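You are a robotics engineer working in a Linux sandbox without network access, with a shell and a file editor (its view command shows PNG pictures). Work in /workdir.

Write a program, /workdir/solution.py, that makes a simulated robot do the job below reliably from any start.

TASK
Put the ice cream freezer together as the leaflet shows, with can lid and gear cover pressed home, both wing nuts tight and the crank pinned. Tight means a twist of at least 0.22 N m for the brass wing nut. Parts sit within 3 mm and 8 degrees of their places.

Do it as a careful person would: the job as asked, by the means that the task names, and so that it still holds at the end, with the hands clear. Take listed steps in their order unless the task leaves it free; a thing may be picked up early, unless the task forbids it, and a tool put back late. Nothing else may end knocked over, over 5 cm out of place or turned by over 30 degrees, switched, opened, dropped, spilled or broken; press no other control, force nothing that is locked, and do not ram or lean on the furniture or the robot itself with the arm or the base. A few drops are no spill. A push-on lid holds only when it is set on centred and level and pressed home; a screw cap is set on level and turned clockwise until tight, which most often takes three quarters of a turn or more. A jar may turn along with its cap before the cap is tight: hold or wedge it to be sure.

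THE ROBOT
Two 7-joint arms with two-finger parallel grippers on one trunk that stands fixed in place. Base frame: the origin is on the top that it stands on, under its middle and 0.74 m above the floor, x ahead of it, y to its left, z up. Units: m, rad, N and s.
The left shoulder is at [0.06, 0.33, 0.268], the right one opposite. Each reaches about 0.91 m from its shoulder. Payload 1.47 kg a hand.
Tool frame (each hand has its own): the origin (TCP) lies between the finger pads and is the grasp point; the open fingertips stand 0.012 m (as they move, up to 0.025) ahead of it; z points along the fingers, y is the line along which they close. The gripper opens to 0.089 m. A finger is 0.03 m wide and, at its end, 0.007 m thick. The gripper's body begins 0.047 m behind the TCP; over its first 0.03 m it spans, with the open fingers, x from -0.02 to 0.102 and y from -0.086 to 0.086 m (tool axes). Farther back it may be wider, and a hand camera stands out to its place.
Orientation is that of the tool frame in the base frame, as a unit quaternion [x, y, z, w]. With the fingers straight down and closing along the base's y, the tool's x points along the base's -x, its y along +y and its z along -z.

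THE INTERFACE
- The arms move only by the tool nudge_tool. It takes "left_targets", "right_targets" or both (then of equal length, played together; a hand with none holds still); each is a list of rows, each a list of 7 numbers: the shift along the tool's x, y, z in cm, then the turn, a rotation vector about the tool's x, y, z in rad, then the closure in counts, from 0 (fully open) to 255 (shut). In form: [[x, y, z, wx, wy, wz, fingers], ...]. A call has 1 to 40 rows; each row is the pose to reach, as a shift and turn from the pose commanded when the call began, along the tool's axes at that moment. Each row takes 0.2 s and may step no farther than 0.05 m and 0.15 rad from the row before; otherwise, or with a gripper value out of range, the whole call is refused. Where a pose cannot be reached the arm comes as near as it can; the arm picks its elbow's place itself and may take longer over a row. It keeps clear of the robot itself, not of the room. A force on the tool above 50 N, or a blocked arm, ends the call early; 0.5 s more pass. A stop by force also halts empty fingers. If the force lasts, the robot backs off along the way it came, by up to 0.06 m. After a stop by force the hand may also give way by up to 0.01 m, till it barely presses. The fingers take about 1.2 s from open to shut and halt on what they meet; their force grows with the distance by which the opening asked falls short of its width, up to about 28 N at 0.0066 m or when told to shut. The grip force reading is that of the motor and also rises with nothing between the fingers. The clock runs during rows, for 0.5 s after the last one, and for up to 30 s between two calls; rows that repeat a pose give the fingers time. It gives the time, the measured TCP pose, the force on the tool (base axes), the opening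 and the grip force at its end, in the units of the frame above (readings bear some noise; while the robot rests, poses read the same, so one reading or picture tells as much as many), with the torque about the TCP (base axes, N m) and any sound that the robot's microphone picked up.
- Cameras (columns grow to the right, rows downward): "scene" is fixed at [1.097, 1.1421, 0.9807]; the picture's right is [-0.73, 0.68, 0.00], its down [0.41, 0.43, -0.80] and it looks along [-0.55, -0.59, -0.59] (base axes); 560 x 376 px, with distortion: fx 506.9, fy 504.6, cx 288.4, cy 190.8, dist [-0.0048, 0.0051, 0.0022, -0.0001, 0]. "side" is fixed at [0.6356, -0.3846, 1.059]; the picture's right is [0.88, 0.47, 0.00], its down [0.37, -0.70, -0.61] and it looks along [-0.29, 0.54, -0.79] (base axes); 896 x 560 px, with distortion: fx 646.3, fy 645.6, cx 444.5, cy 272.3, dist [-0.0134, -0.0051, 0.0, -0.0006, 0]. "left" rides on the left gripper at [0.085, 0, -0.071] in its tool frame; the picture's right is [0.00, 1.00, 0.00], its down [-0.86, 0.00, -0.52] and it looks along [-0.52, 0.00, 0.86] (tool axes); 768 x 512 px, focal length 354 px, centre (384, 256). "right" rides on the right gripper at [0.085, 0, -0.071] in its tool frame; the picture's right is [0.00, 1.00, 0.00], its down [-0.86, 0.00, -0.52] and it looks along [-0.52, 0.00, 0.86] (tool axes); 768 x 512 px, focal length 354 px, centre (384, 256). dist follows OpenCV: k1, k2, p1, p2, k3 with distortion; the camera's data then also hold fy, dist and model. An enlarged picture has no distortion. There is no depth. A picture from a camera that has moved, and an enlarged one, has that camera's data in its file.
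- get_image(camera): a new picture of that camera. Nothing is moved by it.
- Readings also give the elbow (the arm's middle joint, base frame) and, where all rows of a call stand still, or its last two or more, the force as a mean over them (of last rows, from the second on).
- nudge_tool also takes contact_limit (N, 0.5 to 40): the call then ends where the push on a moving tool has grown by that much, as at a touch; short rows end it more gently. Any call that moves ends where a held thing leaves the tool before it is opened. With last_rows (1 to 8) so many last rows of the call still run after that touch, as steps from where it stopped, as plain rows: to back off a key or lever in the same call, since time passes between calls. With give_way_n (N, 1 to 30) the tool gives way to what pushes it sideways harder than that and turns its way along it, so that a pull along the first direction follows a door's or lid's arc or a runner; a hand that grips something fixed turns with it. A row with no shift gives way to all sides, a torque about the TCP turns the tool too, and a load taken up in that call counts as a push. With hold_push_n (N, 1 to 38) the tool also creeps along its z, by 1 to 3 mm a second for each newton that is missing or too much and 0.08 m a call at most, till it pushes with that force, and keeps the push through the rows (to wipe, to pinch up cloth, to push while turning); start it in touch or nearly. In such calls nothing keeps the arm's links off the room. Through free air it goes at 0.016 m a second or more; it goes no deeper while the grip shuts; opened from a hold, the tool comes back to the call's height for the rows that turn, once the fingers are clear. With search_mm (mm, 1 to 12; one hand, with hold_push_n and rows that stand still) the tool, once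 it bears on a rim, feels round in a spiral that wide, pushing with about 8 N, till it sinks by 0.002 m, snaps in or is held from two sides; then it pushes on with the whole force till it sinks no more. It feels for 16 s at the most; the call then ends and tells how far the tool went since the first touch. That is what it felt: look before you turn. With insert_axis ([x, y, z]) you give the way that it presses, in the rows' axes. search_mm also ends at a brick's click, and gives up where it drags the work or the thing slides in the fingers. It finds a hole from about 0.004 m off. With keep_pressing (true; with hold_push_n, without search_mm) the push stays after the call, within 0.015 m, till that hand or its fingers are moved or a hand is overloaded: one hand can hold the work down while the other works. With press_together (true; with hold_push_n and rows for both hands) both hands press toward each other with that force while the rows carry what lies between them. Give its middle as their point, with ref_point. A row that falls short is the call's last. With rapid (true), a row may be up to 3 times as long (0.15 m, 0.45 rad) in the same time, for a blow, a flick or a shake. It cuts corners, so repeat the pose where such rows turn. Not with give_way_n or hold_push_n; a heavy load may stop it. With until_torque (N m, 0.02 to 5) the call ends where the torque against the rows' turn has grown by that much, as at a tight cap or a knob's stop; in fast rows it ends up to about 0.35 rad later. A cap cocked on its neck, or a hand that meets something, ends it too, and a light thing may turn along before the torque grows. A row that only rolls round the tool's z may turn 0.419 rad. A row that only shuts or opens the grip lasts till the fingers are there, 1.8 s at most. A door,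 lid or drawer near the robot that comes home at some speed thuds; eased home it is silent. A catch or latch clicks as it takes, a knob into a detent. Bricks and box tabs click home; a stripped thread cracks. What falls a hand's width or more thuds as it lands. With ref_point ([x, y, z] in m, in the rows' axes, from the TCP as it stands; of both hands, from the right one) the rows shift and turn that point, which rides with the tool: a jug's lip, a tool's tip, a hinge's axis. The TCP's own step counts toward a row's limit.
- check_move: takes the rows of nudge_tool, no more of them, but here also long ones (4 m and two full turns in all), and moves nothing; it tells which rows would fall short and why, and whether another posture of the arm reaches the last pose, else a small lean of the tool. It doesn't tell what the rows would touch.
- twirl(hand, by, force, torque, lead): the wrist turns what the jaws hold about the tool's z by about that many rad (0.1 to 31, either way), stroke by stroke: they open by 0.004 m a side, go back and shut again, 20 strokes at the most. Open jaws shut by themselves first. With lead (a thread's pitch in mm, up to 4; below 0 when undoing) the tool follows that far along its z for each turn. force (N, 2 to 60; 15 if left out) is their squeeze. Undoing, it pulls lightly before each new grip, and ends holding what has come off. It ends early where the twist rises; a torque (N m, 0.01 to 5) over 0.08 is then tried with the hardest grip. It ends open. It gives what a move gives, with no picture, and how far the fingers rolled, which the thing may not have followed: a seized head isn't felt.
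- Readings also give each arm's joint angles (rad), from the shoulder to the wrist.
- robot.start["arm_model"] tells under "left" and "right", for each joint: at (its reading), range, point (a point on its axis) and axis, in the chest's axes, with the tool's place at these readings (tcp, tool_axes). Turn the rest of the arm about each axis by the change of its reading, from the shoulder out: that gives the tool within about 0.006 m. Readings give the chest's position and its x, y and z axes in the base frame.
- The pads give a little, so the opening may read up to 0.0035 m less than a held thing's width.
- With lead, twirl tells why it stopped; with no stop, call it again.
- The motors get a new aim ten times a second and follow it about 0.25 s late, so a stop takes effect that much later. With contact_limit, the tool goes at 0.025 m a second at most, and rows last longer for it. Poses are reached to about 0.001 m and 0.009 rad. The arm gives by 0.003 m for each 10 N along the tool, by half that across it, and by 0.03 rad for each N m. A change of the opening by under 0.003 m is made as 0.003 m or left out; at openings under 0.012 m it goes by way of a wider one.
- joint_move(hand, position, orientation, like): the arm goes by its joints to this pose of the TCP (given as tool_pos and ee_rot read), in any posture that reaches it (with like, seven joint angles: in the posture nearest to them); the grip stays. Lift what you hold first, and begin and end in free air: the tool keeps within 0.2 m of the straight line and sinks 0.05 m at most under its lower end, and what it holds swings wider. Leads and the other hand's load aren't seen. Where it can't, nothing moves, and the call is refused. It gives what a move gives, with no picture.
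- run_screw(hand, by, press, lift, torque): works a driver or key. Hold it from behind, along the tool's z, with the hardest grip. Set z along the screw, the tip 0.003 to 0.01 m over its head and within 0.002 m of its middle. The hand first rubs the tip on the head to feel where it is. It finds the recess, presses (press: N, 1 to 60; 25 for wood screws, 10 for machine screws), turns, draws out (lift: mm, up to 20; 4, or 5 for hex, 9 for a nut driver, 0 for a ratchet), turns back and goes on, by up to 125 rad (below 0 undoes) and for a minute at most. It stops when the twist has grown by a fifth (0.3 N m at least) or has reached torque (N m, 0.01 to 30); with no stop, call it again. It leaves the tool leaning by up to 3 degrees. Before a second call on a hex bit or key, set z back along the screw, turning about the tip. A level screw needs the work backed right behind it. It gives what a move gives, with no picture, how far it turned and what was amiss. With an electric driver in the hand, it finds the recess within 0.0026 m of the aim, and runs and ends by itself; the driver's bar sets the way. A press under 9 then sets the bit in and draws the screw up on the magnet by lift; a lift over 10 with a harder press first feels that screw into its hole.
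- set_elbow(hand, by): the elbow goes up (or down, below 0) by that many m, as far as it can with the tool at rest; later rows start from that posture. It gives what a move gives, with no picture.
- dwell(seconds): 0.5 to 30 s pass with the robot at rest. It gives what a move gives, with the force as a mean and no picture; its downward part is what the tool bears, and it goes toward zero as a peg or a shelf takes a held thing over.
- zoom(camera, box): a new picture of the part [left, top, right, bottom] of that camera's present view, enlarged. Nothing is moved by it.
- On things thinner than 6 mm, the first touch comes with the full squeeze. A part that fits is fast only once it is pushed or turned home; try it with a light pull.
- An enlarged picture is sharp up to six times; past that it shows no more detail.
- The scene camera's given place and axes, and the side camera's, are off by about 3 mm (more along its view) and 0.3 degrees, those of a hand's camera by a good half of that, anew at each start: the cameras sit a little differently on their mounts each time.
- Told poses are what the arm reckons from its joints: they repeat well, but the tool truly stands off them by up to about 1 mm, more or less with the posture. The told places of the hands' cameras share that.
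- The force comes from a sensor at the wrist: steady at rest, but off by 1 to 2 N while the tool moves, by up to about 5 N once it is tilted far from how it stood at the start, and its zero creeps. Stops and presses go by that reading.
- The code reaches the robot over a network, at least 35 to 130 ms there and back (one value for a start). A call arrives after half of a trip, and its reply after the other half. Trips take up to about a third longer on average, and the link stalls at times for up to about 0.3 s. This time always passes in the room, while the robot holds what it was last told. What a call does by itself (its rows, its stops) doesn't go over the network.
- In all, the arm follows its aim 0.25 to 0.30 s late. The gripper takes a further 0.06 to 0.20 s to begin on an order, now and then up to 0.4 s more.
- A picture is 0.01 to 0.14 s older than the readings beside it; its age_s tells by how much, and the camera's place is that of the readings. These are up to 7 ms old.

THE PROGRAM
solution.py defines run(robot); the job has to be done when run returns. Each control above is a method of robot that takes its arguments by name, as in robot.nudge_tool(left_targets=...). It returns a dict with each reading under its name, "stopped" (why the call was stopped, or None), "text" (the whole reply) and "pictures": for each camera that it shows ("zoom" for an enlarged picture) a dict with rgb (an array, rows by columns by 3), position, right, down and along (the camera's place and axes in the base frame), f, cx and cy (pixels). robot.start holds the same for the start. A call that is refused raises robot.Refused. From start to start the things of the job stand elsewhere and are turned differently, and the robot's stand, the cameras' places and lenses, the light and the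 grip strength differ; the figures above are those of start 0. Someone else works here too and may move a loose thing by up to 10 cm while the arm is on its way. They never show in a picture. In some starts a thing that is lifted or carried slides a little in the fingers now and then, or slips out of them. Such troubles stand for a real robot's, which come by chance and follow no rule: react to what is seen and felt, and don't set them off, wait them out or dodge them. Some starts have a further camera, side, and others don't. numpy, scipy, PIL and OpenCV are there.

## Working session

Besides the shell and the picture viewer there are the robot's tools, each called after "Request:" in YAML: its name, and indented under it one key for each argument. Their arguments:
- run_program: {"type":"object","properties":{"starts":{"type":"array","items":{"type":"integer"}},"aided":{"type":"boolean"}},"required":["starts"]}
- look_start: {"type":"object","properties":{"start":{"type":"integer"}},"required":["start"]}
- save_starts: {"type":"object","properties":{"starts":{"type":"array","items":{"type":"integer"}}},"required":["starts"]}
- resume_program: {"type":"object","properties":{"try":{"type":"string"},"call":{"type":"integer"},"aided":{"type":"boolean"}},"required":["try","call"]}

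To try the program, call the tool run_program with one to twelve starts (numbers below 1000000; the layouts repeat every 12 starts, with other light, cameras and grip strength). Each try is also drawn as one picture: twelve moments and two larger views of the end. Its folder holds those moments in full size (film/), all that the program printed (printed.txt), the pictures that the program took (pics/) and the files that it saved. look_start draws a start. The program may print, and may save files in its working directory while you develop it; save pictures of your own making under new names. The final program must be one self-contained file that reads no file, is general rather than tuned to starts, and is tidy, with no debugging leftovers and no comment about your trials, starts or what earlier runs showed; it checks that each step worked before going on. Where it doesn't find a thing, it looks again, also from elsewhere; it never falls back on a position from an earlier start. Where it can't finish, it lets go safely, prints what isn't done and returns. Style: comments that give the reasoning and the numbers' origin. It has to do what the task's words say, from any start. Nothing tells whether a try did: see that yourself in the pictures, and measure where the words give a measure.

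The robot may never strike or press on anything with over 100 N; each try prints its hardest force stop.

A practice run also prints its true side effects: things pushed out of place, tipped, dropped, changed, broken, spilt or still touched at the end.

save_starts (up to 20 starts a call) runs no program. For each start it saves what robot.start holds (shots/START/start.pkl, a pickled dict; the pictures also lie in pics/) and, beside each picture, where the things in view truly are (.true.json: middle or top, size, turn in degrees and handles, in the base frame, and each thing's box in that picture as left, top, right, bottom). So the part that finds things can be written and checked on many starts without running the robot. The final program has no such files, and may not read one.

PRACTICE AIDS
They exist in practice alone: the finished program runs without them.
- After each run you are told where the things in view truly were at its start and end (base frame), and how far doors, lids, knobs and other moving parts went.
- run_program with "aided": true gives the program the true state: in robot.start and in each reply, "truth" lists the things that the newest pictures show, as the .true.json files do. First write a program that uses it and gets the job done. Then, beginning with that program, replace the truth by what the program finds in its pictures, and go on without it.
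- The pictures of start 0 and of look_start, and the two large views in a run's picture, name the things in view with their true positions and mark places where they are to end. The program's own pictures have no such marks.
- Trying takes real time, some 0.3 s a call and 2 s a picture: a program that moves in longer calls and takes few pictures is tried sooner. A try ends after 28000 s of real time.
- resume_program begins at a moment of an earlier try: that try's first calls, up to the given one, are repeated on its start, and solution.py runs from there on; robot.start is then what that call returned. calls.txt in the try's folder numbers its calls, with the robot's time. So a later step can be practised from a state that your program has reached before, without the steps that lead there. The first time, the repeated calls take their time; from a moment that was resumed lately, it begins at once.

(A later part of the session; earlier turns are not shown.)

```bash
cd /workdir; cat src/c_vision.py src/c_wsearch.py
```

```text
# ---------------------------------------------------------------------------
# Vision: the edges of a shape are laid onto the edges in a picture
# ---------------------------------------------------------------------------

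class View:
    """A picture with its camera's pose (x right, y down, z along)."""

    def __init__(self, picture, pose=None):
        if pose is None:
            pose = move(*picture['position'])
            axes = np.array([picture['right'], picture['down'], picture['along']]).T
            pose[:3, :3] = Rotation.from_matrix(axes).as_matrix()
        self.place(pose)
        self.f = picture['f']
        self.centre = np.array([picture['cx'], picture['cy']]) - .5
        self.rgb = np.asarray(picture['rgb'])[..., :3]
        self.size = np.array(self.rgb.shape[1::-1])
        self.blockers = []                  # shapes with their poses that may hide things
        self.robot = np.zeros((0, 4))       # the robot as balls
        self._known = {}

    @property
    def paints(self):
        if 'paints' not in self._known:
            self._known['paints'] = paints(self.rgb)
        return self._known['paints']

    def among(self, things):
        """The same view, with more shapes that may be in the way."""
        view = copy.copy(self)
        view.blockers = self.blockers + things
        return view

    def place(self, pose):
        self.pose, self.eye = pose, pose[:3, 3]

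    def depth(self, points):
        return (points - self.eye) @ self.pose[:3, 2]

    def project(self, points):
        p = (points - self.eye) @ self.pose[:3, :3]
        return self.centre + self.f * p[..., :2] / np.maximum(p[..., 2:], 1e-3)

    def ray(self, pixels):
        p = (np.asarray(pixels, float) - self.centre) / self.f
        return np.concatenate([p, np.ones_like(p[..., :1])], -1) @ self.pose[:3, :3].T

    def inside(self, pixels, rim=2):
        return ((pixels >= rim) & (pixels <= self.size - 1 - rim)).all(-1)

    def sees(self, points, others=()):
        """Which points are in the picture and not behind a blocker or one of others."""
        seen = self.inside(self.project(points)) & (self.depth(points) > .02)
        rays = unit(points - self.eye)
        middles, radii = self.robot[:, :3] - self.eye, self.robot[:, 3]
        along = rays @ middles.T
        seen &= ~((along ** 2 > norm(middles) ** 2 - radii ** 2) & (along > radii + .02)
                  & (along < norm(points - self.eye)[:, None] - radii)).any(1)
        for shape, T in [*others, *self.blockers]:
            k = seen & (norm(np.cross(rays, apply(T, shape.middle) - self.eye)) < shape.radius)
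            if k.any():
                back = inv(T)
                seen[k] = ~hidden(apply(back, points[k]), apply(back, self.eye), shape.faces)
        return seen

    def slopes(self, blur):
        """The colour slopes along u and v after a blur of so many pixels, scaled to the height of a step."""
        blur = round(1.4 ** round(math.log(max(blur, 1), 1.4)), 2)
        if blur not in self._known:
            # The root evens out the contrast of dark and bright paint.
            soft = cv2.GaussianBlur(np.sqrt(self.rgb.astype(np.float32) + 8) * 16, (0, 0), blur)
            gain = math.hypot(blur, .8) * 2.5 / 8
            self._known[blur] = [cv2.Sobel(soft, -1, *order, scale=gain) for order in ((1, 0), (0, 1))]
        return self._known[blur]

    def contrast(self, pixels, normals, blur):
        """The colour step across normals at pixels, less half of that along them."""
        u, v = (np.ascontiguousarray(pixels[..., i], np.float32) for i in (0, 1))
        du, dv = (cv2.remap(s, u, v, cv2.INTER_LINEAR) for s in self.slopes(blur))
        nu, nv = normals[..., :1].astype(np.float32), normals[..., 1:].astype(np.float32)
        return np.maximum(norm(du * nu + dv * nv) - .5 * norm(du * nv - dv * nu), 0)


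def outline(shape, T, view, count):
    """About count points on the shape's visible edges and the edges' directions, in its own frame."""
    eye = apply(inv(T), view.eye)
    facing = np.einsum('ijk,ik->ij', shape.sides, eye - shape.ends[:, 0]) > 0
    ends = shape.ends[(facing[:, 0] != facing[:, 1]) | (facing.any(1) & shape.sharp)]
    ends = ends[(view.depth(apply(T, ends)) > .02).all(1)]
    if not len(ends):
        return np.zeros((0, 3)), np.zeros((0, 3))
    pixels = view.project(apply(T, ends))
    run = np.r_[0, np.cumsum(norm(pixels[:, 1] - pixels[:, 0]) + 1e-6)]
    at = np.arange(1, run[-1], max(2.5, run[-1] / (8 * count)))
    k = np.searchsorted(run, at) - 1
    along = ends[k, 1] - ends[k, 0]
    points = ends[k, 0] + along * ((at - run[k]) / (run[k + 1] - run[k]))[:, None]
    k = np.flatnonzero(view.inside(view.project(apply(T, points))))
    k = k[::max(1, len(k) // (2 * count))]
    k = k[view.sees(apply(T, points[k]), [(shape, T)])]
    return points[k], unit(along[k])


class Edges:
    """A shape's edge points as one view shows them at the pose T."""

    def __init__(self, view, T, points, along, pivot):
        self.view = view
        self.points = apply(T, points)
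        self.pixels = view.project(self.points)
        tangent = unit(view.project(apply(T, points + along * 1e-4)) - self.pixels)
        self.normals = tangent[:, ::-1] * (1, -1)
        self.scale = view.f / view.depth(self.points)
        # Pixels across the edge for each m of shift and each rad of turn about pivot.
        lean = -np.einsum('ij,ij->i', self.normals, self.pixels - view.centre) / view.f
        way = np.c_[self.normals, lean] @ view.pose[:3, :3].T * self.scale[:, None]
        self.jacobian = np.c_[way, np.cross(self.points - pivot, way)]

    def score(self, steps, pivot, blur):
        """For each trial step, the sum over the points of how clear an edge lies under them (0 to 1)."""
        k = slice(None, None, max(1, len(self.points) // 150))
        turns = Rotation.from_rotvec(steps[:, 3:]).as_matrix()
        points = (self.points[k] - pivot) @ turns.transpose(0, 2, 1) + (pivot + steps[:, None, :3])
        step = self.view.contrast(self.view.project(points), self.normals[k], blur)
        return (step / (step + 25)).mean(1) * len(self.points)

    def nearest(self, reach, blur):
        """For each point, the offset in pixels of the best edge within reach, and its contrast."""
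        offsets = np.linspace(-1, 1, 25) * reach
        step = self.view.contrast(self.pixels[:, None] + offsets[:, None] * self.normals[:, None],
                                  self.normals[:, None], blur)
        left, mid, right = step[:, :-2], step[:, 1:-1], step[:, 2:]
        merit = ((mid > left) & (mid >= right)) * mid / (mid + 25) * (1 - .7 * (offsets[1:-1] / reach) ** 2)
        i, k = np.arange(len(step)), merit.argmax(1)
        left, mid, right = left[i, k], mid[i, k], right[i, k]
        fine = np.clip(.5 * (right - left) / np.maximum(2 * mid - left - right, 1e-6), -.5, .5)
        return offsets[k + 1] + fine * reach / 12, mid * (merit[i, k] > 0)


def fit(shape, guess, views, spread, axes=np.eye(3), pivot=None, count=250):
    """Refine a shape's pose; returns it and, for each view, the share of its edge points that lie on edges.

    spread tells how far off the guess may be: three shifts along axes and three turns
    about them at pivot (a point of the shape). Trial poses are drawn in ever narrower
    clouds to get near, then robust least squares settle on the nearest edges.
    """
    rng = np.random.default_rng(0)
    pivot = apply(guess, shape.middle if pivot is None else pivot)
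    basis = np.kron(np.eye(2), axes) * np.asarray(spread)
    state = np.zeros(6)

    def pose():
        return displaced(guess, basis @ state, pivot)

    def trace():
        found = [(view, outline(shape, pose(), view, count)) for view in views]
        return [(view, points) for view, points in found if len(points[0]) > 8]

    def edges(lines):
        return [Edges(view, pose(), *points, pivot + (basis @ state)[:3]) for view, points in lines]

    lines = trace()
    if not lines:
        return guess, np.zeros(len(views))
    cloud = np.eye(6)
    for _ in range(7):
        now = edges(lines)
        widths = [np.median(norm(e.jacobian @ basis @ cloud)) for e in now]
        if max(widths) < 1.5:
            break
        trials = rng.normal(size=(900, 6)) @ cloud.T * rng.choice([.5, 1, 1.5], (900, 1))
        trials[0] = 0
        score = sum(e.score(trials @ basis.T, pivot + (basis @ state)[:3], min(width / 4, 8))
                    for e, width in zip(now, widths)) / sum(len(e.points) for e in now)
        best = trials[np.argsort(.001 * norm(state + trials) ** 2 - score)[:30]]
        state = state + best[:8].mean(0)
        cloud = np.linalg.cholesky(.7 * np.cov(best.T) + .12 * cloud @ cloud.T + 1e-12 * np.eye(6))
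    for reach in (8, 6, 4, 3, 2.5, 2.5):
        if reach in (8, 3):
            lines = trace()
            if not lines:
                return guess, np.zeros(len(views))
        now = edges(lines)
        # Reach is meant for an enlarged picture, at some 10 pixels a mm.
        reaches = [reach * np.clip(np.median(e.scale) * MM / 10, .45, 1) for e in now]
        found = [e.nearest(r, max(1, r / 4)) for e, r in zip(now, reaches)]
        offset, contrast = (np.concatenate(x) for x in zip(*found))
        width = np.concatenate([np.full(len(e.points), r / 3) for e, r in zip(now, reaches)])
        A = np.concatenate([e.jacobian for e in now]) @ basis
        step = np.zeros(6)
        for _ in range(5):
            # Neighbouring points err together, so ten of them count as one.
            weight = contrast / (contrast + 25) / (1 + ((offset - A @ step) / width) ** 2) ** 2 / width ** 2 / 10
            step = np.linalg.solve((A.T * weight) @ A + np.eye(6), (A.T * weight) @ offset - state)
        state = state + step
    hits = (contrast > 10) & (np.abs(offset - A @ step) < 2.2 * width)
    shares = dict(zip((e.view for e in now), map(np.mean, np.split(hits, np.cumsum([len(e.points) for e in now])[:-1]))))
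    return pose(), np.array([shares.get(view, 0) for view in views])


# ---------------------------------------------------------------------------
# Search: all views are laid onto level layers, and a thing's top view is slid over them
# ---------------------------------------------------------------------------

PAINTS = ['green', 'red', 'brass', 'steel', 'wood']


def paints(rgb):
    """How much each pixel looks like each of the paints, from 0 to 1.

    The ratios green/red and blue/green are taken relative to those of the table's wood,
    which removes brightness and colour cast. The bounds were read off close-ups of the parts.
    """
    logs = np.log(cv2.GaussianBlur(rgb.astype(np.float32), (0, 0), .7) + 8)
    a, b = logs[..., 1] - logs[..., 0], logs[..., 2] - logs[..., 1]
    wood = (np.abs(a + .27) < .16) & (np.abs(b + .42) < .2) & (logs[..., 1] > 4.1)
    a, b = (x - (np.median(x[wood]) if wood.mean() > .08 else usual) for x, usual in ((a, -.27), (b, -.41)))

    def ramp(x, low, high):
        return np.clip((x - low) / (high - low), 0, 1)

    green = ramp(a - .6 * np.maximum(b, 0), .15, .3)
    found = [green, ramp(np.minimum(b, 0) - a, .15, .35),
             ramp(1.5 * np.minimum(a, 0) - np.maximum(a - .2, 0) - b, .12, .3),
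             ramp(np.minimum(b, 2.5 * a), .12, .28) * (1 - green)]
    return np.stack(found + [1 - np.max(found, 0)], -1).astype(np.float32)


def uncovered(view):
    """The picture's pixels that show neither the robot nor a blocker."""
    mask = np.ones(view.rgb.shape[:2], np.uint8)
    for shape, T in view.blockers:
        faces = apply(T, shape.faces)
        for face in view.project(faces[(view.depth(faces) > .005).all(1)]):
            cv2.fillConvexPoly(mask, np.clip(face, -9999, 9999).astype(np.int32), 0)
    for ball in view.robot[view.depth(view.robot[:, :3]) > view.robot[:, 3] + .02]:
        cv2.circle(mask, view.project(ball[:3]).astype(int).tolist(), int(view.f * ball[3] / view.depth(ball[:3])), 0, -1)
    return cv2.erode(mask, np.ones((3, 3), np.uint8)).astype(np.float32)


class Layers:
    """The paints and edges that the views show, on average, in each cell of a level layer."""

    def __init__(self, views, low, high, cell):
        self.grid = np.mgrid[low[0]:high[0]:cell, low[1]:high[1]:cell, 0:1][..., 0].transpose(1, 2, 0).astype(np.float32)
        self.sources, self.known = [], {}
        for view in views:
            blur = max(.3 * cell * view.f / view.eye[2] * view.pose[2, 2] ** 2, .3)
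            tone = np.sqrt(view.rgb.astype(np.float32) + 8) * 16
            self.sources.append((view, uncovered(view), *(cv2.GaussianBlur(x, (0, 0), blur) for x in (tone, view.paints))))

    def at(self, z):
        """Seven maps: the five paints, and the edges' strength times cosine and sine of twice their normal's heading."""
        if z not in self.known:
            total, weights = np.zeros((*self.grid.shape[:2], 7), np.float32), .2
            points = self.grid + np.float32(z * EZ)
            for view, mask, tone, paint in self.sources:
                pixels = view.project(points).astype(np.float32)
                weight = cv2.remap(mask, pixels, None, cv2.INTER_NEAREST) * (view.depth(points) > .05)
                if weight.any():
                    flat = cv2.remap(tone, pixels, None, cv2.INTER_LINEAR)
                    dx, dy = (cv2.Sobel(flat, -1, *order, scale=1 / 4) for order in ((0, 1), (1, 0)))
                    xx, xy, yy = (np.einsum('ijk,ijk->ij', p, q) for p, q in ((dx, dx), (dx, dy), (dy, dy)))
                    edges = np.stack([xx - yy, 2 * xy], -1) / (xx + yy + 20 ** 2)[..., None]
                    weight = cv2.erode(weight.astype(np.float32), np.ones((3, 3), np.uint8))[..., None]
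                    total += weight * np.concatenate([cv2.remap(paint, pixels, None, cv2.INTER_LINEAR), edges], -1)
                    weights = weights + weight
            self.known[z] = np.ascontiguousarray(cv2.GaussianBlur(total / weights, (0, 0), .6).transpose(2, 0, 1))
        return self.known[z]


def top_view(shape, rest, cell):
    """What marks a resting shape from above: points on its paints, on the table round it and on its edges."""
    lens = dict(rgb=np.zeros((1, 1, 3)), f=4000, cx=1000, cy=1000)
    view = View(lens, move(*apply(rest, shape.middle) + 2 * EZ) @ turn(EX * math.pi))
    view.size = np.array([2000, 2000])

    def plain(points, count):
        """Some of the points that can be seen from most sides."""
        seen = sum(~hidden(points, apply(inv(rest), view.eye + side), shape.faces) for side in (0, EX, EY, -EX, -EY))
        k = np.flatnonzero(seen >= 4)
        return np.random.default_rng(0).permutation(k)[:count]

    points, faces = shape.cloud()
    up = np.flatnonzero((shape.normals[faces] @ rest[2, :3] > .4) & np.isin(shape.colours[faces], PAINTS))
    up = up[::len(up) // 1500 + 1]
    marks = []
    for paint in sorted(set(shape.colours[faces[up]])):
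        some = points[up[shape.colours[faces[up]] == paint]]
        marks.append((PAINTS.index(paint), apply(rest, some[plain(some, 30)])))
    marks = [(paint, some) for paint, some in marks if len(some) > 3]
    edge, along = outline(shape, rest, view, 200)
    k = plain(edge, 70)
    edge, along = apply(rest, edge[k]), along[k] @ rest[:3, :3].T
    rim = edge + np.cross(unit(along * (1, 1, 0)), EZ) * (.004 + 1.5 * cell) * np.array([1, -1])[:, None, None]
    rim = rim.reshape(-1, 3)
    rim = rim[cKDTree(apply(rest, points)[:, :2]).query(rim[:, :2])[0] > .003 + cell][:40]
    return marks, rim, edge, np.arctan2(along[:, 1], along[:, 0]) + math.pi / 2


def search(shape, rests, twins, views, low, high):
    """The likeliest poses of a shape between the corners low and high, as (score, pose), best first."""
    cell = float(np.clip(shape.radius / 22, .0028, .012))
    pad = int(shape.radius / cell) + 5
    layers = Layers(views, np.subtract(low[:2], pad * cell), np.add(high[:2], pad * cell), cell)
    rows, columns = np.array(layers.grid.shape[:2]) - 2 * pad
    peaks = []
    for rest in rests:
        rest = move(*-apply(rest, shape.middle) * (1, 1, 0)) @ rest
        marks, rim, edge, normals = top_view(shape, rest, cell)
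        own = [paint for paint, _ in marks if PAINTS[paint] != 'wood']
        period = 2 * math.pi / (len(twins) if abs(rest[2, 2]) > .99 else 1)
        steps = 1 if period < 1 else int(period * min(shape.radius / cell, 20) / 1.7) + 1
        for yaw in np.linspace(0, period, steps, endpoint=False):
            terms = [(paint, some, 1 / len(marks)) for paint, some in marks]
            terms += [(paint, rim, -.7 / len(own)) for paint in own]
            terms += [(5, edge, 2 * np.cos(2 * (normals + yaw))), (6, edge, 2 * np.sin(2 * (normals + yaw)))]
            score = np.zeros((rows, columns), np.float32)
            for feature, points, weight in terms:
                cells = np.round(apply(turn(EZ * yaw), points) / (cell, cell, 2.5 * cell)).astype(int) + (pad, pad, 0)
                for (i, j, k), w in zip(cells, np.broadcast_to(weight, len(points)) / max(len(points), 1)):
                    score += np.float32(w) * layers.at(k * 2.5 * cell)[feature, i:i + rows, j:j + columns]
            for _ in range(3):
                i, j = np.unravel_index(score.argmax(), score.shape)
                peaks.append((float(score[i, j]), move(*layers.grid[i + pad, j + pad]) @ turn(EZ * yaw) @ rest))
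                cv2.circle(score, (int(j), int(i)), pad // 2, -9, -1)
    probe, chosen = shape.cloud()[0][::20], []
    for score, T in sorted(peaks, key=lambda peak: -peak[0]):
        if len(chosen) < 5 and all(norm(apply(T, probe) - apply(U, probe)).mean() > .35 * shape.radius for _, U in chosen):
            chosen.append((score, T))
    return chosen


def painted(shape, T, views):
    """How much of the shape's upper side shows its paint, averaged over its paints other than wood."""
    points, faces = shape.cloud()
    shares = []
    for k, paint in enumerate(PAINTS[:-1]):
        up = np.flatnonzero((shape.colours[faces] == paint) & (shape.normals[faces] @ T[2, :3] > .4))
        some = apply(T, points[up[::len(up) // 150 + 1]])
        values = [view.paints[(*np.round(view.project(some[view.sees(some, [(shape, T)])])).astype(int).T[::-1], k)]
                  for view in views]
        if sum(map(len, values)) > 3:
            shares.append(np.concatenate(values).mean())
    return float(np.mean(shares)) if shares else 0.0


def clearest(shape, T, views, count):
    """The views that show most of the shape's edges, by their length in pixels."""
    def length(view):
        return len(outline(shape, T, view, 400)[0])
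    lengths = {view: length(view) for view in views if view.inside(view.project(apply(T, shape.middle)), -150)}
    return [view for view in sorted(lengths, key=lengths.get, reverse=True)[:count] if lengths[view] > 12]
```

```bash
cd /workdir; cat src/d_arm.py src/e_hand.py
```

```text
# ---------------------------------------------------------------------------
# The robot's own body
# ---------------------------------------------------------------------------

OPEN = 0.0888                       # the fingers' widest opening
# The hand camera's pose in the tool frame, as the robot's description gives it.
MOUNT = move(.085, 0, -.071) @ turn(-EY * 31.13 * DEG) @ turn(EZ * 90 * DEG)

# The links as chains of balls, sized from pictures of the arm: link, first and
# last middle, radius (mm) and count. They hold for the right arm with all joints
# at zero, from the middle of its foot; the left arm is its mirror image.
LINKS = [(0, (0, 0, 25), (0, 0, 25), 68, 1), (0, (0, 0, 70), (0, 0, 220), 49, 6),
         (1, (0, 0, 267), (0, 30, 267), 52, 2),
         (2, (0, 75, 264), (0, 75, 360), 49, 4), (2, (0, 97, 262), (0, 97, 360), 47, 4),
         (2, (0, 45, 380), (0, 0, 385), 50, 2), (2, (0, 0, 430), (0, 0, 430), 46, 1),
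         (3, (0, 0, 470), (25, 30, 550), 47, 3), (3, (52, 30, 560), (52, 30, 560), 47, 1),
         (4, (52, -60, 560), (-25, -50, 600), 47, 3), (4, (-25, -40, 630), (-25, 0, 740), 47, 3),
         (5, (-25, 0, 770), (-25, 35, 903), 44, 4),
         (6, (-25, -15, 903), (-101, 0, 898), 46, 3), (6, (-101, 0, 940), (-70, 0, 935), 42, 2)]

# The trunk: a mast that leans back from a plate on a round foot (x, y, z, radius).
TRUNK = np.array([(0, 0, 15, 52), *((x, 0, 80, 42) for x in (-90, -45, 0, 45)),
                  *((-25 - .233 * h, 0, 100 + h, 28) for h in range(30, 900, 35))]) * MM


def fingertip(width):
    """How far the fingertips stand ahead of the TCP: they swing on links 0.055 m long."""
    return math.sqrt(.055 ** 2 - (width / 2 - .0089) ** 2) - .030


def hand_balls(width):
    """The hand as balls (x, y, z, radius) in the tool frame."""
    half, tip = width / 2 / MM, fingertip(width) / MM
    side = [(x, half + 3.5, tip - z, 3.5) for x in (-12.5, -4, 4, 12.5) for z in (3.5, 11, 19, 27, 35)]
    side += [(0, half + 6, tip - z, 7.5) for z in (19, 29, 39)]
    side += [(0, half + 11, tip - 48, 10), (0, half + 22, tip - 59, 11), (0, 44 + .76 * half, -44 - .55 * half, 10)]
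    side += [(x, y, -55, 10) for x in (-15, 15) for y in (14, 43)]
    side += [(0, 28, -74, 28), (0, 22, -105, 33), (0, 16, -135, 39), (-52, 13, -88, 8), (-52, 13, -110, 8)]
    middle = [(94, 0, -80, 21), (70, 0, -98, 11), (50, 0, -112, 11), (0, 0, -170, 42)]
    return np.array(side + [(x, -y, z, r) for x, y, z, r in side] + middle) * MM


@functools.cache
def hand_shape(width):
    """What of the hand may hide things from its camera, a little oversized."""
    half, tip = width / 2 / MM, fingertip(width) / MM
    side = [box(-16, 16, half - .5, half + 8.5, tip - 42, tip), box(-10, 10, half, half + 14, tip - 45, tip - 11),
            put(prism([(half, tip - 36), (half + 17, tip - 38), (58 + .76 * half, -40 - .55 * half), (8, -60)],
                      -16, 16)[..., [2, 0, 1]])]
    return Shape(*(('hand', put(faces, by=a)) for faces in side for a in (0, 180)),
                 ('hand', box(-27, 27, -55, 55, -100, -44)))


class FingerLines:
    """The four straight pieces of each open finger's outline, for checking the camera's mount."""

    def __init__(self):
        lines = np.array([((-14.05, 44.4, -26), (-14.05, 44.4, 6)), ((-12, 44.4, 10.05), (12, 44.4, 10.05)),
                          ((15, 47, 10.3), (15, 50.5, 10.3)), ((15, 52.15, -6), (15, 52.15, 8))]) * MM
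        self.ends = np.concatenate([lines, lines * (1, -1, 1)])
        self.sides = np.tile([EX, -EX], (len(self.ends), 1, 1))
        self.sharp = np.ones(len(self.ends), bool)
        self.faces = np.zeros((0, 3, 3))
        self.middle, self.radius = MOUNT[:3, 3], 0


class Chain:
    """One arm's kinematics, for many postures at once."""

    def __init__(self, start, side):
        model = start['arm_model'][side]
        chest = move(*start['chest position'])
        chest[:3, :3] = np.array(start['chest axes']).T
        points, axes = apply(chest, model['point']), unit(np.array(model['axis']) @ chest[:3, :3].T)
        tool = move(*apply(chest, model['tcp']))
        tool[:3, :3] = Rotation.from_matrix(chest[:3, :3] @ np.array(model['tool_axes']).T).as_matrix()
        for i, angle in enumerate(model['at']):         # turn every joint back to zero
            back = displaced(np.eye(4), np.r_[0, 0, 0, -angle * axes[i]], points[i])
            points[i + 1:], axes[i + 1:] = apply(back, points[i + 1:]), axes[i + 1:] @ back[:3, :3].T
            tool = back @ tool
        self.points, self.axes, self.tool = points, axes, tool
        self.low, self.high = np.array(model['range']).T
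        self.cross = np.cross(np.eye(3), axes[:, None])
        self.mirror = np.sign(axes[0, 2])
        self.foot = points[0] * (1, 1, 0)
        balls = [(k, np.add(a, share * np.subtract(b, a)) * (1, self.mirror, 1) * MM + self.foot, r * MM)
                 for k, a, b, r, n in LINKS for share in np.linspace(0, 1, n)]
        self.link, self.middles, self.radii = (np.array(x) for x in zip(*balls))

    def frames(self, Q):
        """How each of the eight links is moved from the zero posture."""
        step = np.tile(np.eye(4), (len(Q), 7, 1, 1))
        step[..., :3, :3] += (np.sin(Q)[..., None, None] * self.cross
                              + (1 - np.cos(Q))[..., None, None] * (self.cross @ self.cross))
        step[..., :3, 3] = self.points - (step[..., :3, :3] @ self.points[..., None])[..., 0]
        out = np.tile(np.eye(4), (len(Q), 8, 1, 1))
        for i in range(7):
            out[:, i + 1] = out[:, i] @ step[:, i]
        return out

    def pose(self, q):
        return self.frames(q[None])[0, 7] @ self.tool

    def balls(self, Q):
        """The middles of the links' balls, and the tool's poses."""
        F = self.frames(Q)
        links = F[:, self.link]
        return np.einsum('nkij,kj->nki', links[..., :3, :3], self.middles) + links[..., :3, 3], F[:, 7] @ self.tool

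    def solve(self, T, Q, rounds):
        """Postures near Q that reach T, by the least joint motion as the robot does it, and which ones do."""
        for k in range(rounds + 1):
            F = self.frames(Q)
            tool = F[:, 7] @ self.tool
            spin = Rotation.from_matrix(T[:3, :3] @ tool[:, :3, :3].transpose(0, 2, 1)).as_rotvec()
            miss = np.c_[T[:3, 3] - tool[:, :3, 3], .2 * spin]
            size = norm(miss)
            if k == rounds or size.max() < 5e-5:
                return Q, size < 3e-4
            axes = np.einsum('nkij,kj->nki', F[:, :7, :3, :3], self.axes)
            points = np.einsum('nkij,kj->nki', F[:, :7, :3, :3], self.points) + F[:, :7, :3, 3]
            J = np.concatenate([np.cross(axes, tool[:, None, :3, 3] - points), .2 * axes], 2)
            damping = (1e-5 + .002 * size + .05 * size ** 2)[:, None, None] * np.eye(6)
            step = (J @ np.linalg.solve(J.transpose(0, 2, 1) @ J + damping, miss[..., None]))[..., 0]
            step *= np.minimum(1, .5 / (np.abs(step).max(1, keepdims=True) + 1e-9))
            Q = np.clip(Q + step, self.low + .06, self.high - .06)

    def seeds(self, T):
        """Elbow-up postures that point roughly at T, with the shoulder and wrist turned in several ways."""
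        toward = self.mirror * heading(T[:3, 3] - .2 * T[:3, 2] - self.foot)
        Q = np.array([(toward + swing, -.25, -.8 * swing, 1.8, roll, bend, 0)
                      for swing in (-1.5, -1.1, -.7, -.35, 0, .35, .7, 1.1, 1.5)
                      for roll, bend in ((0, 1.5), (1.3, 1.3), (-1.3, 1.3), (0, 0))])
        Q = np.clip(Q, self.low + .1, self.high - .1)
        have = (self.frames(Q)[:, 7] @ self.tool)[:, :3, :3].transpose(0, 2, 1) @ T[:3, :3]
        roll = np.arctan2(have[:, 1, 0] - have[:, 0, 1], have[:, 0, 0] + have[:, 1, 1])
        Q[:, 6] = roll * np.sign(self.axes[6] @ self.tool[:3, 2])
        other = Q[np.abs(Q[:, 6]) > 2.2]
        other[:, 6] -= 2 * math.pi * np.sign(other[:, 6])
        return np.clip(np.concatenate([Q, other]), self.low + .1, self.high - .1)


class Room:
    """What one arm has to keep clear of: things, the wall, the trunk and the other arm in a given posture."""

    def __init__(self, arm, things, other_joints):
        self.chain, self.wall = arm.chain, arm.job.wall
        self.tree = cKDTree(np.concatenate([apply(T, shape.cloud()[0]) for shape, T in things] + [[-9 * EZ]]),
                            balanced_tree=False)
        other = arm.other.chain
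        middles, tool = other.balls(other_joints[None])
        far = hand_balls(OPEN)
        far = far[far[:, 3] > .007]
        self.bodies = np.r_[TRUNK, np.c_[middles[0], other.radii], np.c_[apply(tool[0], far[:, :3]), far[:, 3] + .015]]
        self.hand = far

    def holding(self, width, shape=None, hold=None):
        """The same room for the hand at an opening, and with a shape at the pose hold in it."""
        room = copy.copy(self)
        room.hand = hand_balls(width)
        if shape is not None:
            points = shape.cloud()[0]
            points = points[np.unique(np.round(points / (shape.radius / 7)), axis=0, return_index=True)[1]]
            room.hand = np.r_[room.hand, np.c_[apply(hold, points), np.zeros(len(points))]]
        return room

    def _near(self, middles, radii):
        return self.tree.query(middles, distance_upper_bound=radii.max() + .04)[0] - radii

    def hand_gap(self, tools, table=0.0):
        """The least distance from the hand and its load to the things and to the height table."""
        tools, radii = np.asarray(tools), self.hand[:, 3]
        middles = self.hand[:, :3] @ tools[:, :3, :3].transpose(0, 2, 1) + tools[:, None, :3, 3]
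        gaps = np.minimum(self._near(middles, radii), middles[..., 2] - radii - table)
        return np.minimum(gaps.min(1), .04)

    def arm_gap(self, Q):
        """The least spare distance of the links from everything, and of the hand from the robot."""
        chain = self.chain
        middles, tools = chain.balls(Q)
        link, radii = chain.link, chain.radii
        hand = self.hand[:, :3] @ tools[:, :3, :3].transpose(0, 2, 1) + tools[:, None, :3, 3]

        def apart(a, ra, b, rb):
            square = (a ** 2).sum(-1)[..., None] + (b ** 2).sum(-1)[..., None, :] - 2 * a @ np.swapaxes(b, -1, -2)
            return (np.sqrt(np.maximum(square, 0)) - ra[:, None] - rb).min((1, 2))

        moving, outer, inner = link >= 2, link >= 5, link <= 2
        # The shoulder link's shape is known best, so it needs the least allowance.
        allowance = np.where(link[moving] == 2, .004, .012)
        gaps = [(self._near(middles[:, moving], radii[moving]) - allowance).min(1),
                (middles[:, outer, 2] - radii[outer]).min(1) - .02,
                apart(middles[:, moving], radii[moving], self.bodies[:, :3], self.bodies[:, 3]) - .025,
                apart(hand, self.hand[:, 3], self.bodies[:, :3], self.bodies[:, 3]) - .015,
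                apart(middles[:, outer], radii[outer], middles[:, inner], radii[inner]) - .015,
                apart(hand, self.hand[:, 3], middles[:, link <= 4], radii[link <= 4]) - .012]
        # The railing behind the table is 0.39 m high, and its posts are higher.
        beyond = np.concatenate([middles[:, moving], hand], 1)
        size = np.r_[radii[moving], self.hand[:, 3]]
        for normal, offset in self.wall:
            gaps.append((beyond @ normal - offset - size + np.clip(beyond[..., 2] - size - .41, 0, .06)).min(1))
        return np.minimum(np.min(gaps, 0), .04)

    def postures(self, poses, now, start=None):
        """The best posture from which the tool can go straight through poses: (cost, first, last) or None."""
        chain = self.chain
        # Stretched out, the arm holds the point 0.25 m behind the TCP 0.72 m from its shoulder.
        if any(norm(apply(T, -.25 * EZ) - chain.points[1]) > .72 for T in poses):
            return None
        Q = np.r_[chain.seeds(poses[0]), now[None]] if start is None else start[None]
        Q, good = chain.solve(poses[0], Q, 25)
        Q = Q[good]
        Q = Q[np.unique(np.round(Q / .12).astype(int), axis=0, return_index=True)[1]]
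        first, cost = Q, np.zeros(len(Q))
        for T in poses[:1] + line(poses, .05, .4):
            if not len(Q):
                return None
            before = Q
            Q, good = chain.solve(T, Q, 6)
            gap = self.arm_gap(Q)
            spare = np.minimum(Q - chain.low, chain.high - Q).min(1)
            good &= (gap > 0) & (spare > .09) & (Q[:, 3] > .3) & (np.abs(Q - before).max(1) < .6)
            # Dear are a tight fit, a joint near its end, a stretched elbow and an elbow far to the side.
            here = (3 * np.clip(1 - gap / .03, 0, 1) ** 2 + 4 * np.clip(1 - spare / .45, 0, 1) ** 2
                    + 4 * np.clip(.8 - Q[:, 3], 0, 1) + 2 * np.abs(np.sin(Q[:, 1]) * Q[:, 2]) + .15 * np.abs(Q[:, 4]))
            Q, first, cost = Q[good], first[good], np.maximum(cost, here)[good]
        if not len(Q):
            return None
        # With the upper arm upright the robot cannot tell the first joint's share from the third's.
        cost = cost + .25 * np.abs(first - now).max(1) + .15 * np.abs(first - now).sum(1) + (np.abs(first[:, 1]) < .05)
        k = cost.argmin()
        return cost[k], first[k], Q[k]

    def route(self, a, b):
        """Postures from a to b with free straight ways between them (two growing trees), or None."""
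        chain, rng = self.chain, np.random.default_rng(0)
        ends = np.array([a, b])
        arm_ends, hand_ends = self.arm_gap(ends), self.hand_gap(chain.balls(ends)[1])

        def free(p, q):
            """The share of the way from p to q that is free."""
            share = np.linspace(0, 1, int(np.abs(q - p) @ (.7, .7, .5, .5, .3, .3, .2) / .02) + 2)
            Q = p + share[:, None] * (q - p)
            # Close to its ends a way need not be freer than they are.
            off = norm(Q[:, None] - ends)
            bad = ((self.arm_gap(Q) < np.minimum(.004, (arm_ends - .001 + .02 * off).min(1)))
                   | (self.hand_gap(chain.balls(Q)[1]) < np.minimum(.025, (hand_ends - .002 + .04 * off).min(1))))
            return share[max(bad.argmax() - 2, 0)] if bad.any() else 1

        if free(a, b) == 1:
            return [a, b]
        trees = [[[a]], [[b]]]
        for tree in trees:                  # going straight up first is most often the way out
            for _ in range(4):
                last = tree[-1][-1]
                Q, good = chain.solve(move(z=.06) @ chain.pose(last), last[None], 10)
                if good[0] and free(last, Q[0]) == 1:
                    tree.append(tree[-1] + [Q[0]])

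        def grow(tree, goal):
            branch = min(tree, key=lambda way: norm(way[-1] - goal))
            share = free(branch[-1], goal)
            if share > 0:
                tree.append(branch + [branch[-1] + share * (goal - branch[-1])])
            return share

        pairs = sorted(((p, q) for p in trees[0] for q in trees[1]), key=lambda pair: len(pair[0]) + len(pair[1]))
        way = next((p + q[::-1] for p, q in pairs if free(p[-1], q[-1]) == 1), None)
        for k in range(0 if way else 500):
            goal = trees[0][rng.integers(len(trees[0]))][-1], trees[1][rng.integers(len(trees[1]))][-1]
            goal = goal[0] + rng.random(7) * (goal[1] - goal[0]) + rng.normal(size=7) * (.15 + k / 800)
            goal = np.clip(goal, chain.low + .1, chain.high - .1)
            if grow(trees[k % 2], goal) > 0 and grow(trees[1 - k % 2], trees[k % 2][-1][-1]) == 1:
                way = trees[0][-1] + trees[1][-1][-2::-1]
                break
        if way is None:
            return None
        short = [0]
        while short[-1] < len(way) - 1:
            short.append(next(k for k in range(len(way) - 1, short[-1], -1)
                              if k == short[-1] + 1 or free(way[short[-1]], way[k]) == 1))
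        return [way[k] for k in short]


# ---------------------------------------------------------------------------
# Moving and looking
# ---------------------------------------------------------------------------

def counts(width):
    """The closure for an opening, from the gripper's own readings."""
    return float(np.interp(width, (0, .0187, .030, .0439, .0668, OPEN), (255, 201, 169, 128, 64, 0)))


class Arm:
    """One arm with its hand and camera."""

    def __init__(self, job, side):
        self.job, self.side = job, side
        self.chain = Chain(job.robot.start, side)
        self.other = None
        self.aim = self.pose                # the pose last commanded: rows count from it
        self.closure = counts(self.width)
        self.mount = MOUNT
        self.held = None                    # name of the part in the hand
        self.hold = None                    # its pose in the tool frame
        self.grip = None                    # the grip by which it was taken
        self.rest = self.joints             # the posture in which it waits for the other arm

    def read(self, name):
        return np.array(self.job.state[f'{self.side}_{name}'])

    @property
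    def pose(self):
        T = move(*self.read('tool_pos'))
        T[:3, :3] = Rotation.from_quat(self.read('ee_rot')).as_matrix()
        return T

    @property
    def joints(self):
        return self.read('joint angles')

    @property
    def width(self):
        return min(max(float(self.read('width')), 0), OPEN)

    @property
    def force(self):
        return self.read('wrist_force')

    def room(self, without=(), parked=False):
        """The room for the hand as it is; parked counts on the other arm being parked."""
        things = [(SHAPES[name], T) for name, T in self.job.places.items() if name not in (*without, self.held)]
        room = Room(self, things, self.other.rest if parked else self.other.joints)
        return room.holding(self.width, SHAPES.get(self.held), self.hold)

    def _settle(self, aim):
        """Note what is commanded now: aim, unless the tool has ended clearly elsewhere."""
        off = inv(aim) @ self.pose
        # The arm gives by 0.3 mm for each N, and by 0.03 rad for each N m.
        near = (norm(off[:3, 3]) < .0025 + .00035 * norm(self.force)
                and norm(rotvec(off)) < .025 + .035 * norm(self.read('ft_torque')))
        self.aim = aim if near else self.pose

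    def play(self, poses, **options):
        """Go through poses, one row each; returns the reply."""
        for first in range(0, len(poses), 40):
            steps = [inv(self.aim) @ T for T in poses[first:first + 40]]
            rows = [[*map(float, T[:3, 3] * 100), *map(float, rotvec(T)), self.closure] for T in steps]
            reply = self.job.call('nudge_tool', **{f'{self.side}_targets': rows}, **options)
            if reply['stopped'] or 'hold_push_n' in options:
                self.aim = self.pose
                break
            self._settle(poses[first:first + 40][-1])
        return reply

    def glide(self, *goals, step=.03, spin=.12, **options):
        """Go straight through the goals, in rows of at most step (m) and spin (rad)."""
        return self.play(line([self.aim, *goals], step, spin), **options)

    def jaws(self, width):
        self.closure = counts(width)
        return self.play([self.aim])

    def travel(self, goal):
        """Bring the arm to the posture goal through free air."""
        for _ in range(4):
            way = self.room().route(self.joints, goal)
            if way is None:
                raise Trouble(f'the {self.side} arm finds no free way')
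            if all(self._swing(a, b) for a, b in zip(way, way[1:])):
                return
        raise Trouble(f'the {self.side} arm does not get where it should')

    def _swing(self, a, b):
        """One straight way in joint space, in pieces that the robot takes as they are."""
        T = self.chain.pose(b)
        path = self.chain.balls(np.linspace(a, b, 9))[1][:, :3, 3]
        bow = norm(path - np.linspace(path[0], path[-1], 9)).max()
        if bow > .1 or path[:, 2].min() < path[[0, -1], 2].min() - .025:
            return self._swing(a, (a + b) / 2) and self._swing((a + b) / 2, b)
        try:
            reply = self.job.call('joint_move', hand=self.side, position=T[:3, 3].tolist(), like=b.tolist(),
                                  orientation=Rotation.from_matrix(T[:3, :3]).as_quat().tolist())
        except self.job.robot.Refused as refusal:
            raise Trouble(f'the {self.side} arm refuses a way: {refusal}') from None
        self._settle(T)
        if reply['stopped'] and not self.held:
            raise Trouble(f'the {self.side} arm was stopped on its way: {reply["stopped"]}')
        return not reply['stopped'] and np.abs(self.joints - b).max() < .15

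    def picture(self, points=None, rim=.006):
        """A view from the hand camera; given points, one enlarged to show them and a rim round them."""
        if points is None:
            picture = self.job.call('get_image', camera=self.side)['pictures'][self.side]
        else:
            lens = self.job.robot.start['pictures'][self.side]
            size = np.array(lens['rgb'].shape[1::-1])
            p = apply(inv(self.pose @ self.mount), np.atleast_2d(points))
            depth = np.maximum(p[:, 2:], .03)
            pixels, extra = lens['f'] * p[:, :2] / depth + (lens['cx'], lens['cy']), lens['f'] * rim / depth
            low, high = np.clip((pixels - extra).min(0), 0, size), np.clip((pixels + extra).max(0), 0, size)
            half = size / 2 * np.clip(((high - low) / size).max(), 1 / 6, 1)
            if half[0] > .45 * size[0]:
                return self.picture()
            middle = np.clip((low + high) / 2, half, size - half)
            window = [int(round(x)) for x in (*(middle - half), *(middle + half))]
            picture = self.job.call('zoom', camera=self.side, box=window)['pictures']['zoom']
        return self.view(self.pose, picture)

    def view(self, tool, picture=None):
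        """The camera's view with the tool at a pose; without a picture it only tells what would be seen."""
        view = View(picture or self.job.robot.start['pictures'][self.side], tool @ self.mount)
        view.blockers = [(hand_shape(round(self.width, 3)), tool)]
        view.robot = np.r_[TRUNK, self.other.body(), self.body()[:len(self.chain.link)][self.chain.link < 5]]
        return view

    def body(self):
        """The arm and its hand as balls."""
        hand = hand_balls(self.width)
        return np.r_[np.c_[self.chain.balls(self.joints[None])[0][0], self.chain.radii],
                     np.c_[apply(self.pose, hand[:, :3]), hand[:, 3]]]

    def things(self, tool, without):
        """The shapes and poses of all things but one, with the tool at a pose."""
        places = {**self.job.places, **({self.held: tool @ self.hold} if self.held else {})}
        return [(SHAPES[name], T) for name, T in places.items() if name != without]

    def calibrate(self):
        """Find how the camera truly sits on the hand from the outline of the open fingers."""
        fingers = FingerLines()
        views = [self.picture(apply(self.pose, lines.reshape(-1, 3))) for lines in (fingers.ends[:4], fingers.ends[4:])]
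        for view in views:
            view.place(self.mount)
            view.blockers, view.robot = [], view.robot[:0]
        # The mount is off by some 1 mm across the view, 2 mm along it and 2 mrad.
        T, quality = fit(fingers, np.eye(4), views, (.0012, .0012, .0025, .002, .002, .002), axes=MOUNT[:3, :3])
        if quality.mean() > .5:
            self.mount = inv(T) @ self.mount
        return quality.mean() > .5
```

```bash
cd /workdir; cat src/f_parts.py src/g_plan.py
```

```text
# ---------------------------------------------------------------------------
# How each part rests, how it may be held and where it belongs
# ---------------------------------------------------------------------------

def pointing(yaw, lean=0.0):
    """Fingers down, the camera on the side that yaw points to; lean swings the hand to that side."""
    return turn(EZ * yaw) @ turn(EY * lean) @ turn(EX * math.pi)


def at(x=0, y=0, z=0, about=EZ, by=0):
    """A pose from mm and degrees."""
    return move(x * MM, y * MM, z * MM) @ turn(about * by * DEG)


def turns(count):
    return [at(by=360 * k / count) for k in range(count)]


@dataclass(eq=False)
class Grip:
    pose: np.ndarray                # of the tool, in the part's frame
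    width: float                    # of the part between the fingers
    spare: float                    # how much wider they open to take it
    final: bool                     # whether it can be fitted like this
    cost: float


def grips(point, yaw, leans, width, reach=0, shift=0, spare=16, final=True, cost=0.0):
    """Grips on point (a pose) from above, leaning toward yaw, with the camera on either side.

    The fingertips pass the point by reach, and their middle line passes it shift to the side (mm).
    """
    slide = move(shift * MM, 0, reach * MM - fingertip(width * MM))
    return [Grip(point @ pointing(yaw * DEG, lean * DEG) @ slide @ roll, width * MM, spare * MM, final, cost)
            for lean in leans for roll in turns(2)]


@dataclass
class Part:
    rests: list                     # poses in which it lies still on the table
    twins: list                     # turns that leave it as it is
    grips: list
    base: str = None                # the thing that it is fitted to
    seats: list = None              # where it may end, in the frame of that thing
    way_in: np.ndarray = None       # from its seat back to where it is clear of the others
    entry: float = None             # how far before its seat it has to be in line
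    marks: list = None              # groups of points on the base to aim by, one picture each


def anyhow(x, y, z):
    """A seat in which the part may be turned any way."""
    return [at(x, y, z) @ T for T in turns(12)]


def circle(x, y, z, radius):
    return np.array([(at(x, y, z) @ T @ at(radius))[:3, 3] for T in turns(8)])


def stud(x):
    return np.r_[circle(x, 0, 220, 6), circle(x, 0, 211, 12)]


def nut(x):
    # It is turned by its hub. It is stood up by its wing tips, which lie only 9 mm over the
    # table before and 17 mm after, so a corner of the pads has to take them.
    return Part([at(), at(z=9, about=EX, by=90)], turns(2),
                grips(at(z=2.5), 0, [0], 18)[:1] + grips(at(z=17), 90, [20, 28], 47.5, 5, 9, 12, final=False)
                + grips(at(z=17), 90, [90], 47.5, 7, spare=12, final=False),
                'tub', anyhow(x, 0, 209.7), .03 * EZ, .0097, [stud(x)])


UPRIGHT = [at()]
ROUND = turns(12)
HANDLE = at(0, 48, -80, EX, -90)
STUDS, CAN_RIM, HOUSING = [stud(-106), stud(106)], [circle(0, 0, 156, 48)], [circle(0, 0, 33, 30)]
SQUARE = [np.r_[circle(0, 127, 27, 9), circle(0, 112, 33, 9)]]
PARTS = {
    'tub': Part(UPRIGHT, [at()], [grip for yaw in (45, 67.5, 112.5, 135, 225, 247.5, 270, 292.5, 315)
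                                  for grip in grips(at(by=yaw - 90) @ at(0, 87, 170, EX, -4), 0, [0], 10.5, spare=24)]),
    # The can is wider than the jaws open, so it is taken by its wall.
    'can': Part(UPRIGHT, ROUND, grips(at(0, 45.3, 132), 0, [0], 5.5, spare=20),
                'tub', anyhow(0, 0, 13), .22 * EZ, .011, STUDS),
    'dasher': Part([at(z=31.8, about=EY, by=90) @ at(by=45)], turns(4),
                   grips(at(z=184), 45, [22, 32, 55, 68], 8.5, 12, spare=20),
                   'can', anyhow(0, 0, 3), .22 * EZ, .137, CAN_RIM),
    'lid': Part(UPRIGHT, ROUND, grips(at(z=14), 0, [0], 28)[:1], 'can', anyhow(0, 0, 146), .085 * EZ, .063, CAN_RIM),
    'frame': Part(UPRIGHT, [at()], grips(at(z=12), 90, [0], 60) + grips(at(z=16), 90, [15, -15], 60, cost=.5),
                  'tub', [at(z=200)], .042 * EZ, .022, STUDS),
    'nut 1': nut(-106),
    'nut 2': nut(106),
    # Only the thin first 11 mm of the fingers fit into the housing beside the gear's hub.
    'gear': Part(UPRIGHT, ROUND, grips(at(z=17.5), 0, [0], 20)[:1], 'frame', anyhow(0, 0, 4), .05 * EZ, .028, HOUSING),
    'cover': Part(UPRIGHT, ROUND, grips(at(z=19.5), 0, [0], 16.5)[:1], 'frame', anyhow(0, 0, 26), .03 * EZ, .006, HOUSING),
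    # The crank is stood up by its handle, so that its hub can then be taken by the sides.
    'crank': Part([at(z=9.9, about=EX, by=96)] + [at(z=13, about=EY, by=by) for by in (90, -90)], [at()],
                  grips(at(), 90, [65], 23.7, 1, -3) + grips(at(), 90, [45], 23.7, -1, -4, cost=.5)
                  + [grip for yaw in (0, 180) for lean, reach, shift in ((45, 4, 6), (65, 4, 2), (90, 9, 0))
                     for grip in grips(HANDLE, yaw, [lean], 23, reach, shift, final=False)],
                  'frame', [at(0, 109.5, 20.3)], .052 * EY, .0355, SQUARE),
    # The fingertips have to stay above the crank's hub, 6 mm over the shaft.
    'pin': Part(UPRIGHT, ROUND, grips(at(z=30.5), 0, [0], 12.2)[:1],
                'frame', anyhow(0, 126.6, 3.6), .04 * EZ, .0227, SQUARE),
}
ORDER = [name for name in PARTS if name != 'tub']
PARTS['leaflet'], PARTS['block'] = Part(UPRIGHT, [at()], []), Part(UPRIGHT, turns(4), [])

# The order of the search, large things first so that they can be masked, and the least score
# of each: some two thirds of what it scores in plain view, and more than other things reach.
LEAST = {'tub': 1, 'can': 1.4, 'leaflet': 1, 'frame': 1.1, 'lid': 1.3, 'dasher': .85, 'crank': 1.1,
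         'cover': 1.2, 'gear': 1.15, 'nut 1': .65, 'nut 2': .65, 'pin': .8, 'block': 1.45}


# ---------------------------------------------------------------------------
# Planning: which hand takes a part how, and where it changes its grip
# ---------------------------------------------------------------------------

BACK = .07          # from this far behind a grip the camera has it in the middle of its picture

# One arm's visit to a pose of the part: from posture, the tool goes straight to tool.
Visit = namedtuple('Visit', 'cost arm grip posture tool')


def best(visits):
    return min(filter(None, visits), key=lambda visit: visit.cost, default=None)


class Planner:
    """Plans the moves of one part among the things as they stand now."""

    def __init__(self, job, name):
        self.job, self.name = job, name
        self.part, self.shape = PARTS[name], SHAPES[name]
        self.rooms = {arm: arm.room([name], parked=True) for arm in job.arms}
        self.known = {}

    def _visit(self, arm, grip, tool, spare, way_in, picking, stroke=0.0):
        """The empty hand comes or goes along its own z, the full one along way_in."""
        room = self.rooms[arm]
        empty = [tool @ move(z=-BACK), tool]
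        full = [tool, move(*way_in) @ tool]
        turning = [tool @ turn(EZ * stroke * share) for share in (0, .5, 1)] if stroke else [tool]
        shut, wide = room.holding(grip.width), room.holding(grip.width + spare)
        if shut.hand_gap([tool])[0] < 0:
            return None
        # The table's height is known better than any thing's place, hence 0.01 m to its credit.
        gap = min(wide.hand_gap(line(empty, .012, 1) + line(turning, 1, .3), -.01).min(),
                  shut.hand_gap(line(full, .012, 1), -.01).min())
        if gap < .0005:
            return None
        poses = empty + full[1:] if picking else full[::-1] + turning[1:] + [turning[-1] @ move(z=-.05)]
        found = room.holding(grip.width + spare).postures(poses, arm.joints)
        if found is None:
            return None
        return Visit(found[0] + grip.cost + 3 * max(1 - gap / .012, 0) ** 2, arm, grip, found[1], tool)

    def take(self, arm, grip, T):
        return best(self._visit(arm, grip, T @ twin @ grip.pose, grip.spare, .04 * EZ, True) for twin in self.part.twins)

    def lay(self, arm, grip, T):
        """Setting the part down on the table at T."""
        room = self.rooms[arm].holding(grip.width, self.shape, inv(grip.pose))
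        tools = [T @ twin @ grip.pose for twin in self.part.twins[:4]]
        return best(self._visit(arm, grip, tool, grip.spare, .04 * EZ, False)
                    for tool in tools if room.hand_gap([tool], -1)[0] > .008)

    def seat(self, arm, grip):
        """Fitting the part."""
        base = self.job.places[self.part.base]
        stroke = math.pi if self.name.startswith('nut') else 0.0
        return best(self._visit(arm, grip, base @ T @ grip.pose, .003, base[:3, :3] @ self.part.way_in, False, stroke)
                    for T in self.part.seats)

    def _once(self, method, *arguments):
        key = method, *(x.tobytes() if isinstance(x, np.ndarray) else x for x in arguments)
            self.known[key] = method(*arguments)

    def stops(self, T):
        """Poses on free table at which the part may wait for a new grip, in a mixed order."""
        spots = self.job.spots(self.name, T[:3, 3])
        poses = [move(*spot) @ yaw @ move(*-apply(rest, self.shape.middle) * (1, 1, 0)) @ rest
                 for spot in spots for yaw in turns(12) for rest in self.part.rests]
        return [poses[k] for k in np.random.default_rng(0).permutation(len(poses))]

    def hops(self, T, count):
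        """The cheapest way found from T to the seat in count hops: (cost, first take, its end), or None."""
        ways = []
        pairs = [(arm, grip) for arm in self.job.arms for grip in self.part.grips if grip.final or count > 1]
        if count == 1:
            for arm, grip in pairs:
                take = self._once(self.take, arm, grip, T)
                end = take and self._once(self.seat, arm, grip)
                if end:
                    ways.append((take.cost + end.cost, take, None))
        else:
            takes = sorted(filter(None, (self._once(self.take, *pair, T) for pair in pairs)), key=lambda take: take.cost)
            for stop in self.waiting if takes else ():
                for take in takes[:6]:
                    end = self._once(self.lay, take.arm, take.grip, stop)
                    rest = end and self._once(self.hops, stop, count - 1)
                    if rest:
                        ways.append((take.cost + end.cost + rest[0], take, stop))
                    if end:
                        break
                if len(ways) >= (8 if count == self.depth else 2):
                    break
        return min(ways, key=lambda way: way[0], default=None)

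    def plan(self):
        """The first hop of a good way: how to take the part, and where to set it down (None: its seat)."""
        T = self.job.places[self.name]
        self.waiting, ways = self.stops(T), []
        for self.depth in (1, 2, 3):
            way = self.hops(T, self.depth)
            ways += [way] if way else []
            if ways and min(way[0] for way in ways) < 4.5 * self.depth + 5:
                break
        if not ways:
            raise Trouble(f'no hand can take the {self.name} to its place')
        return min(ways, key=lambda way: way[0])
```

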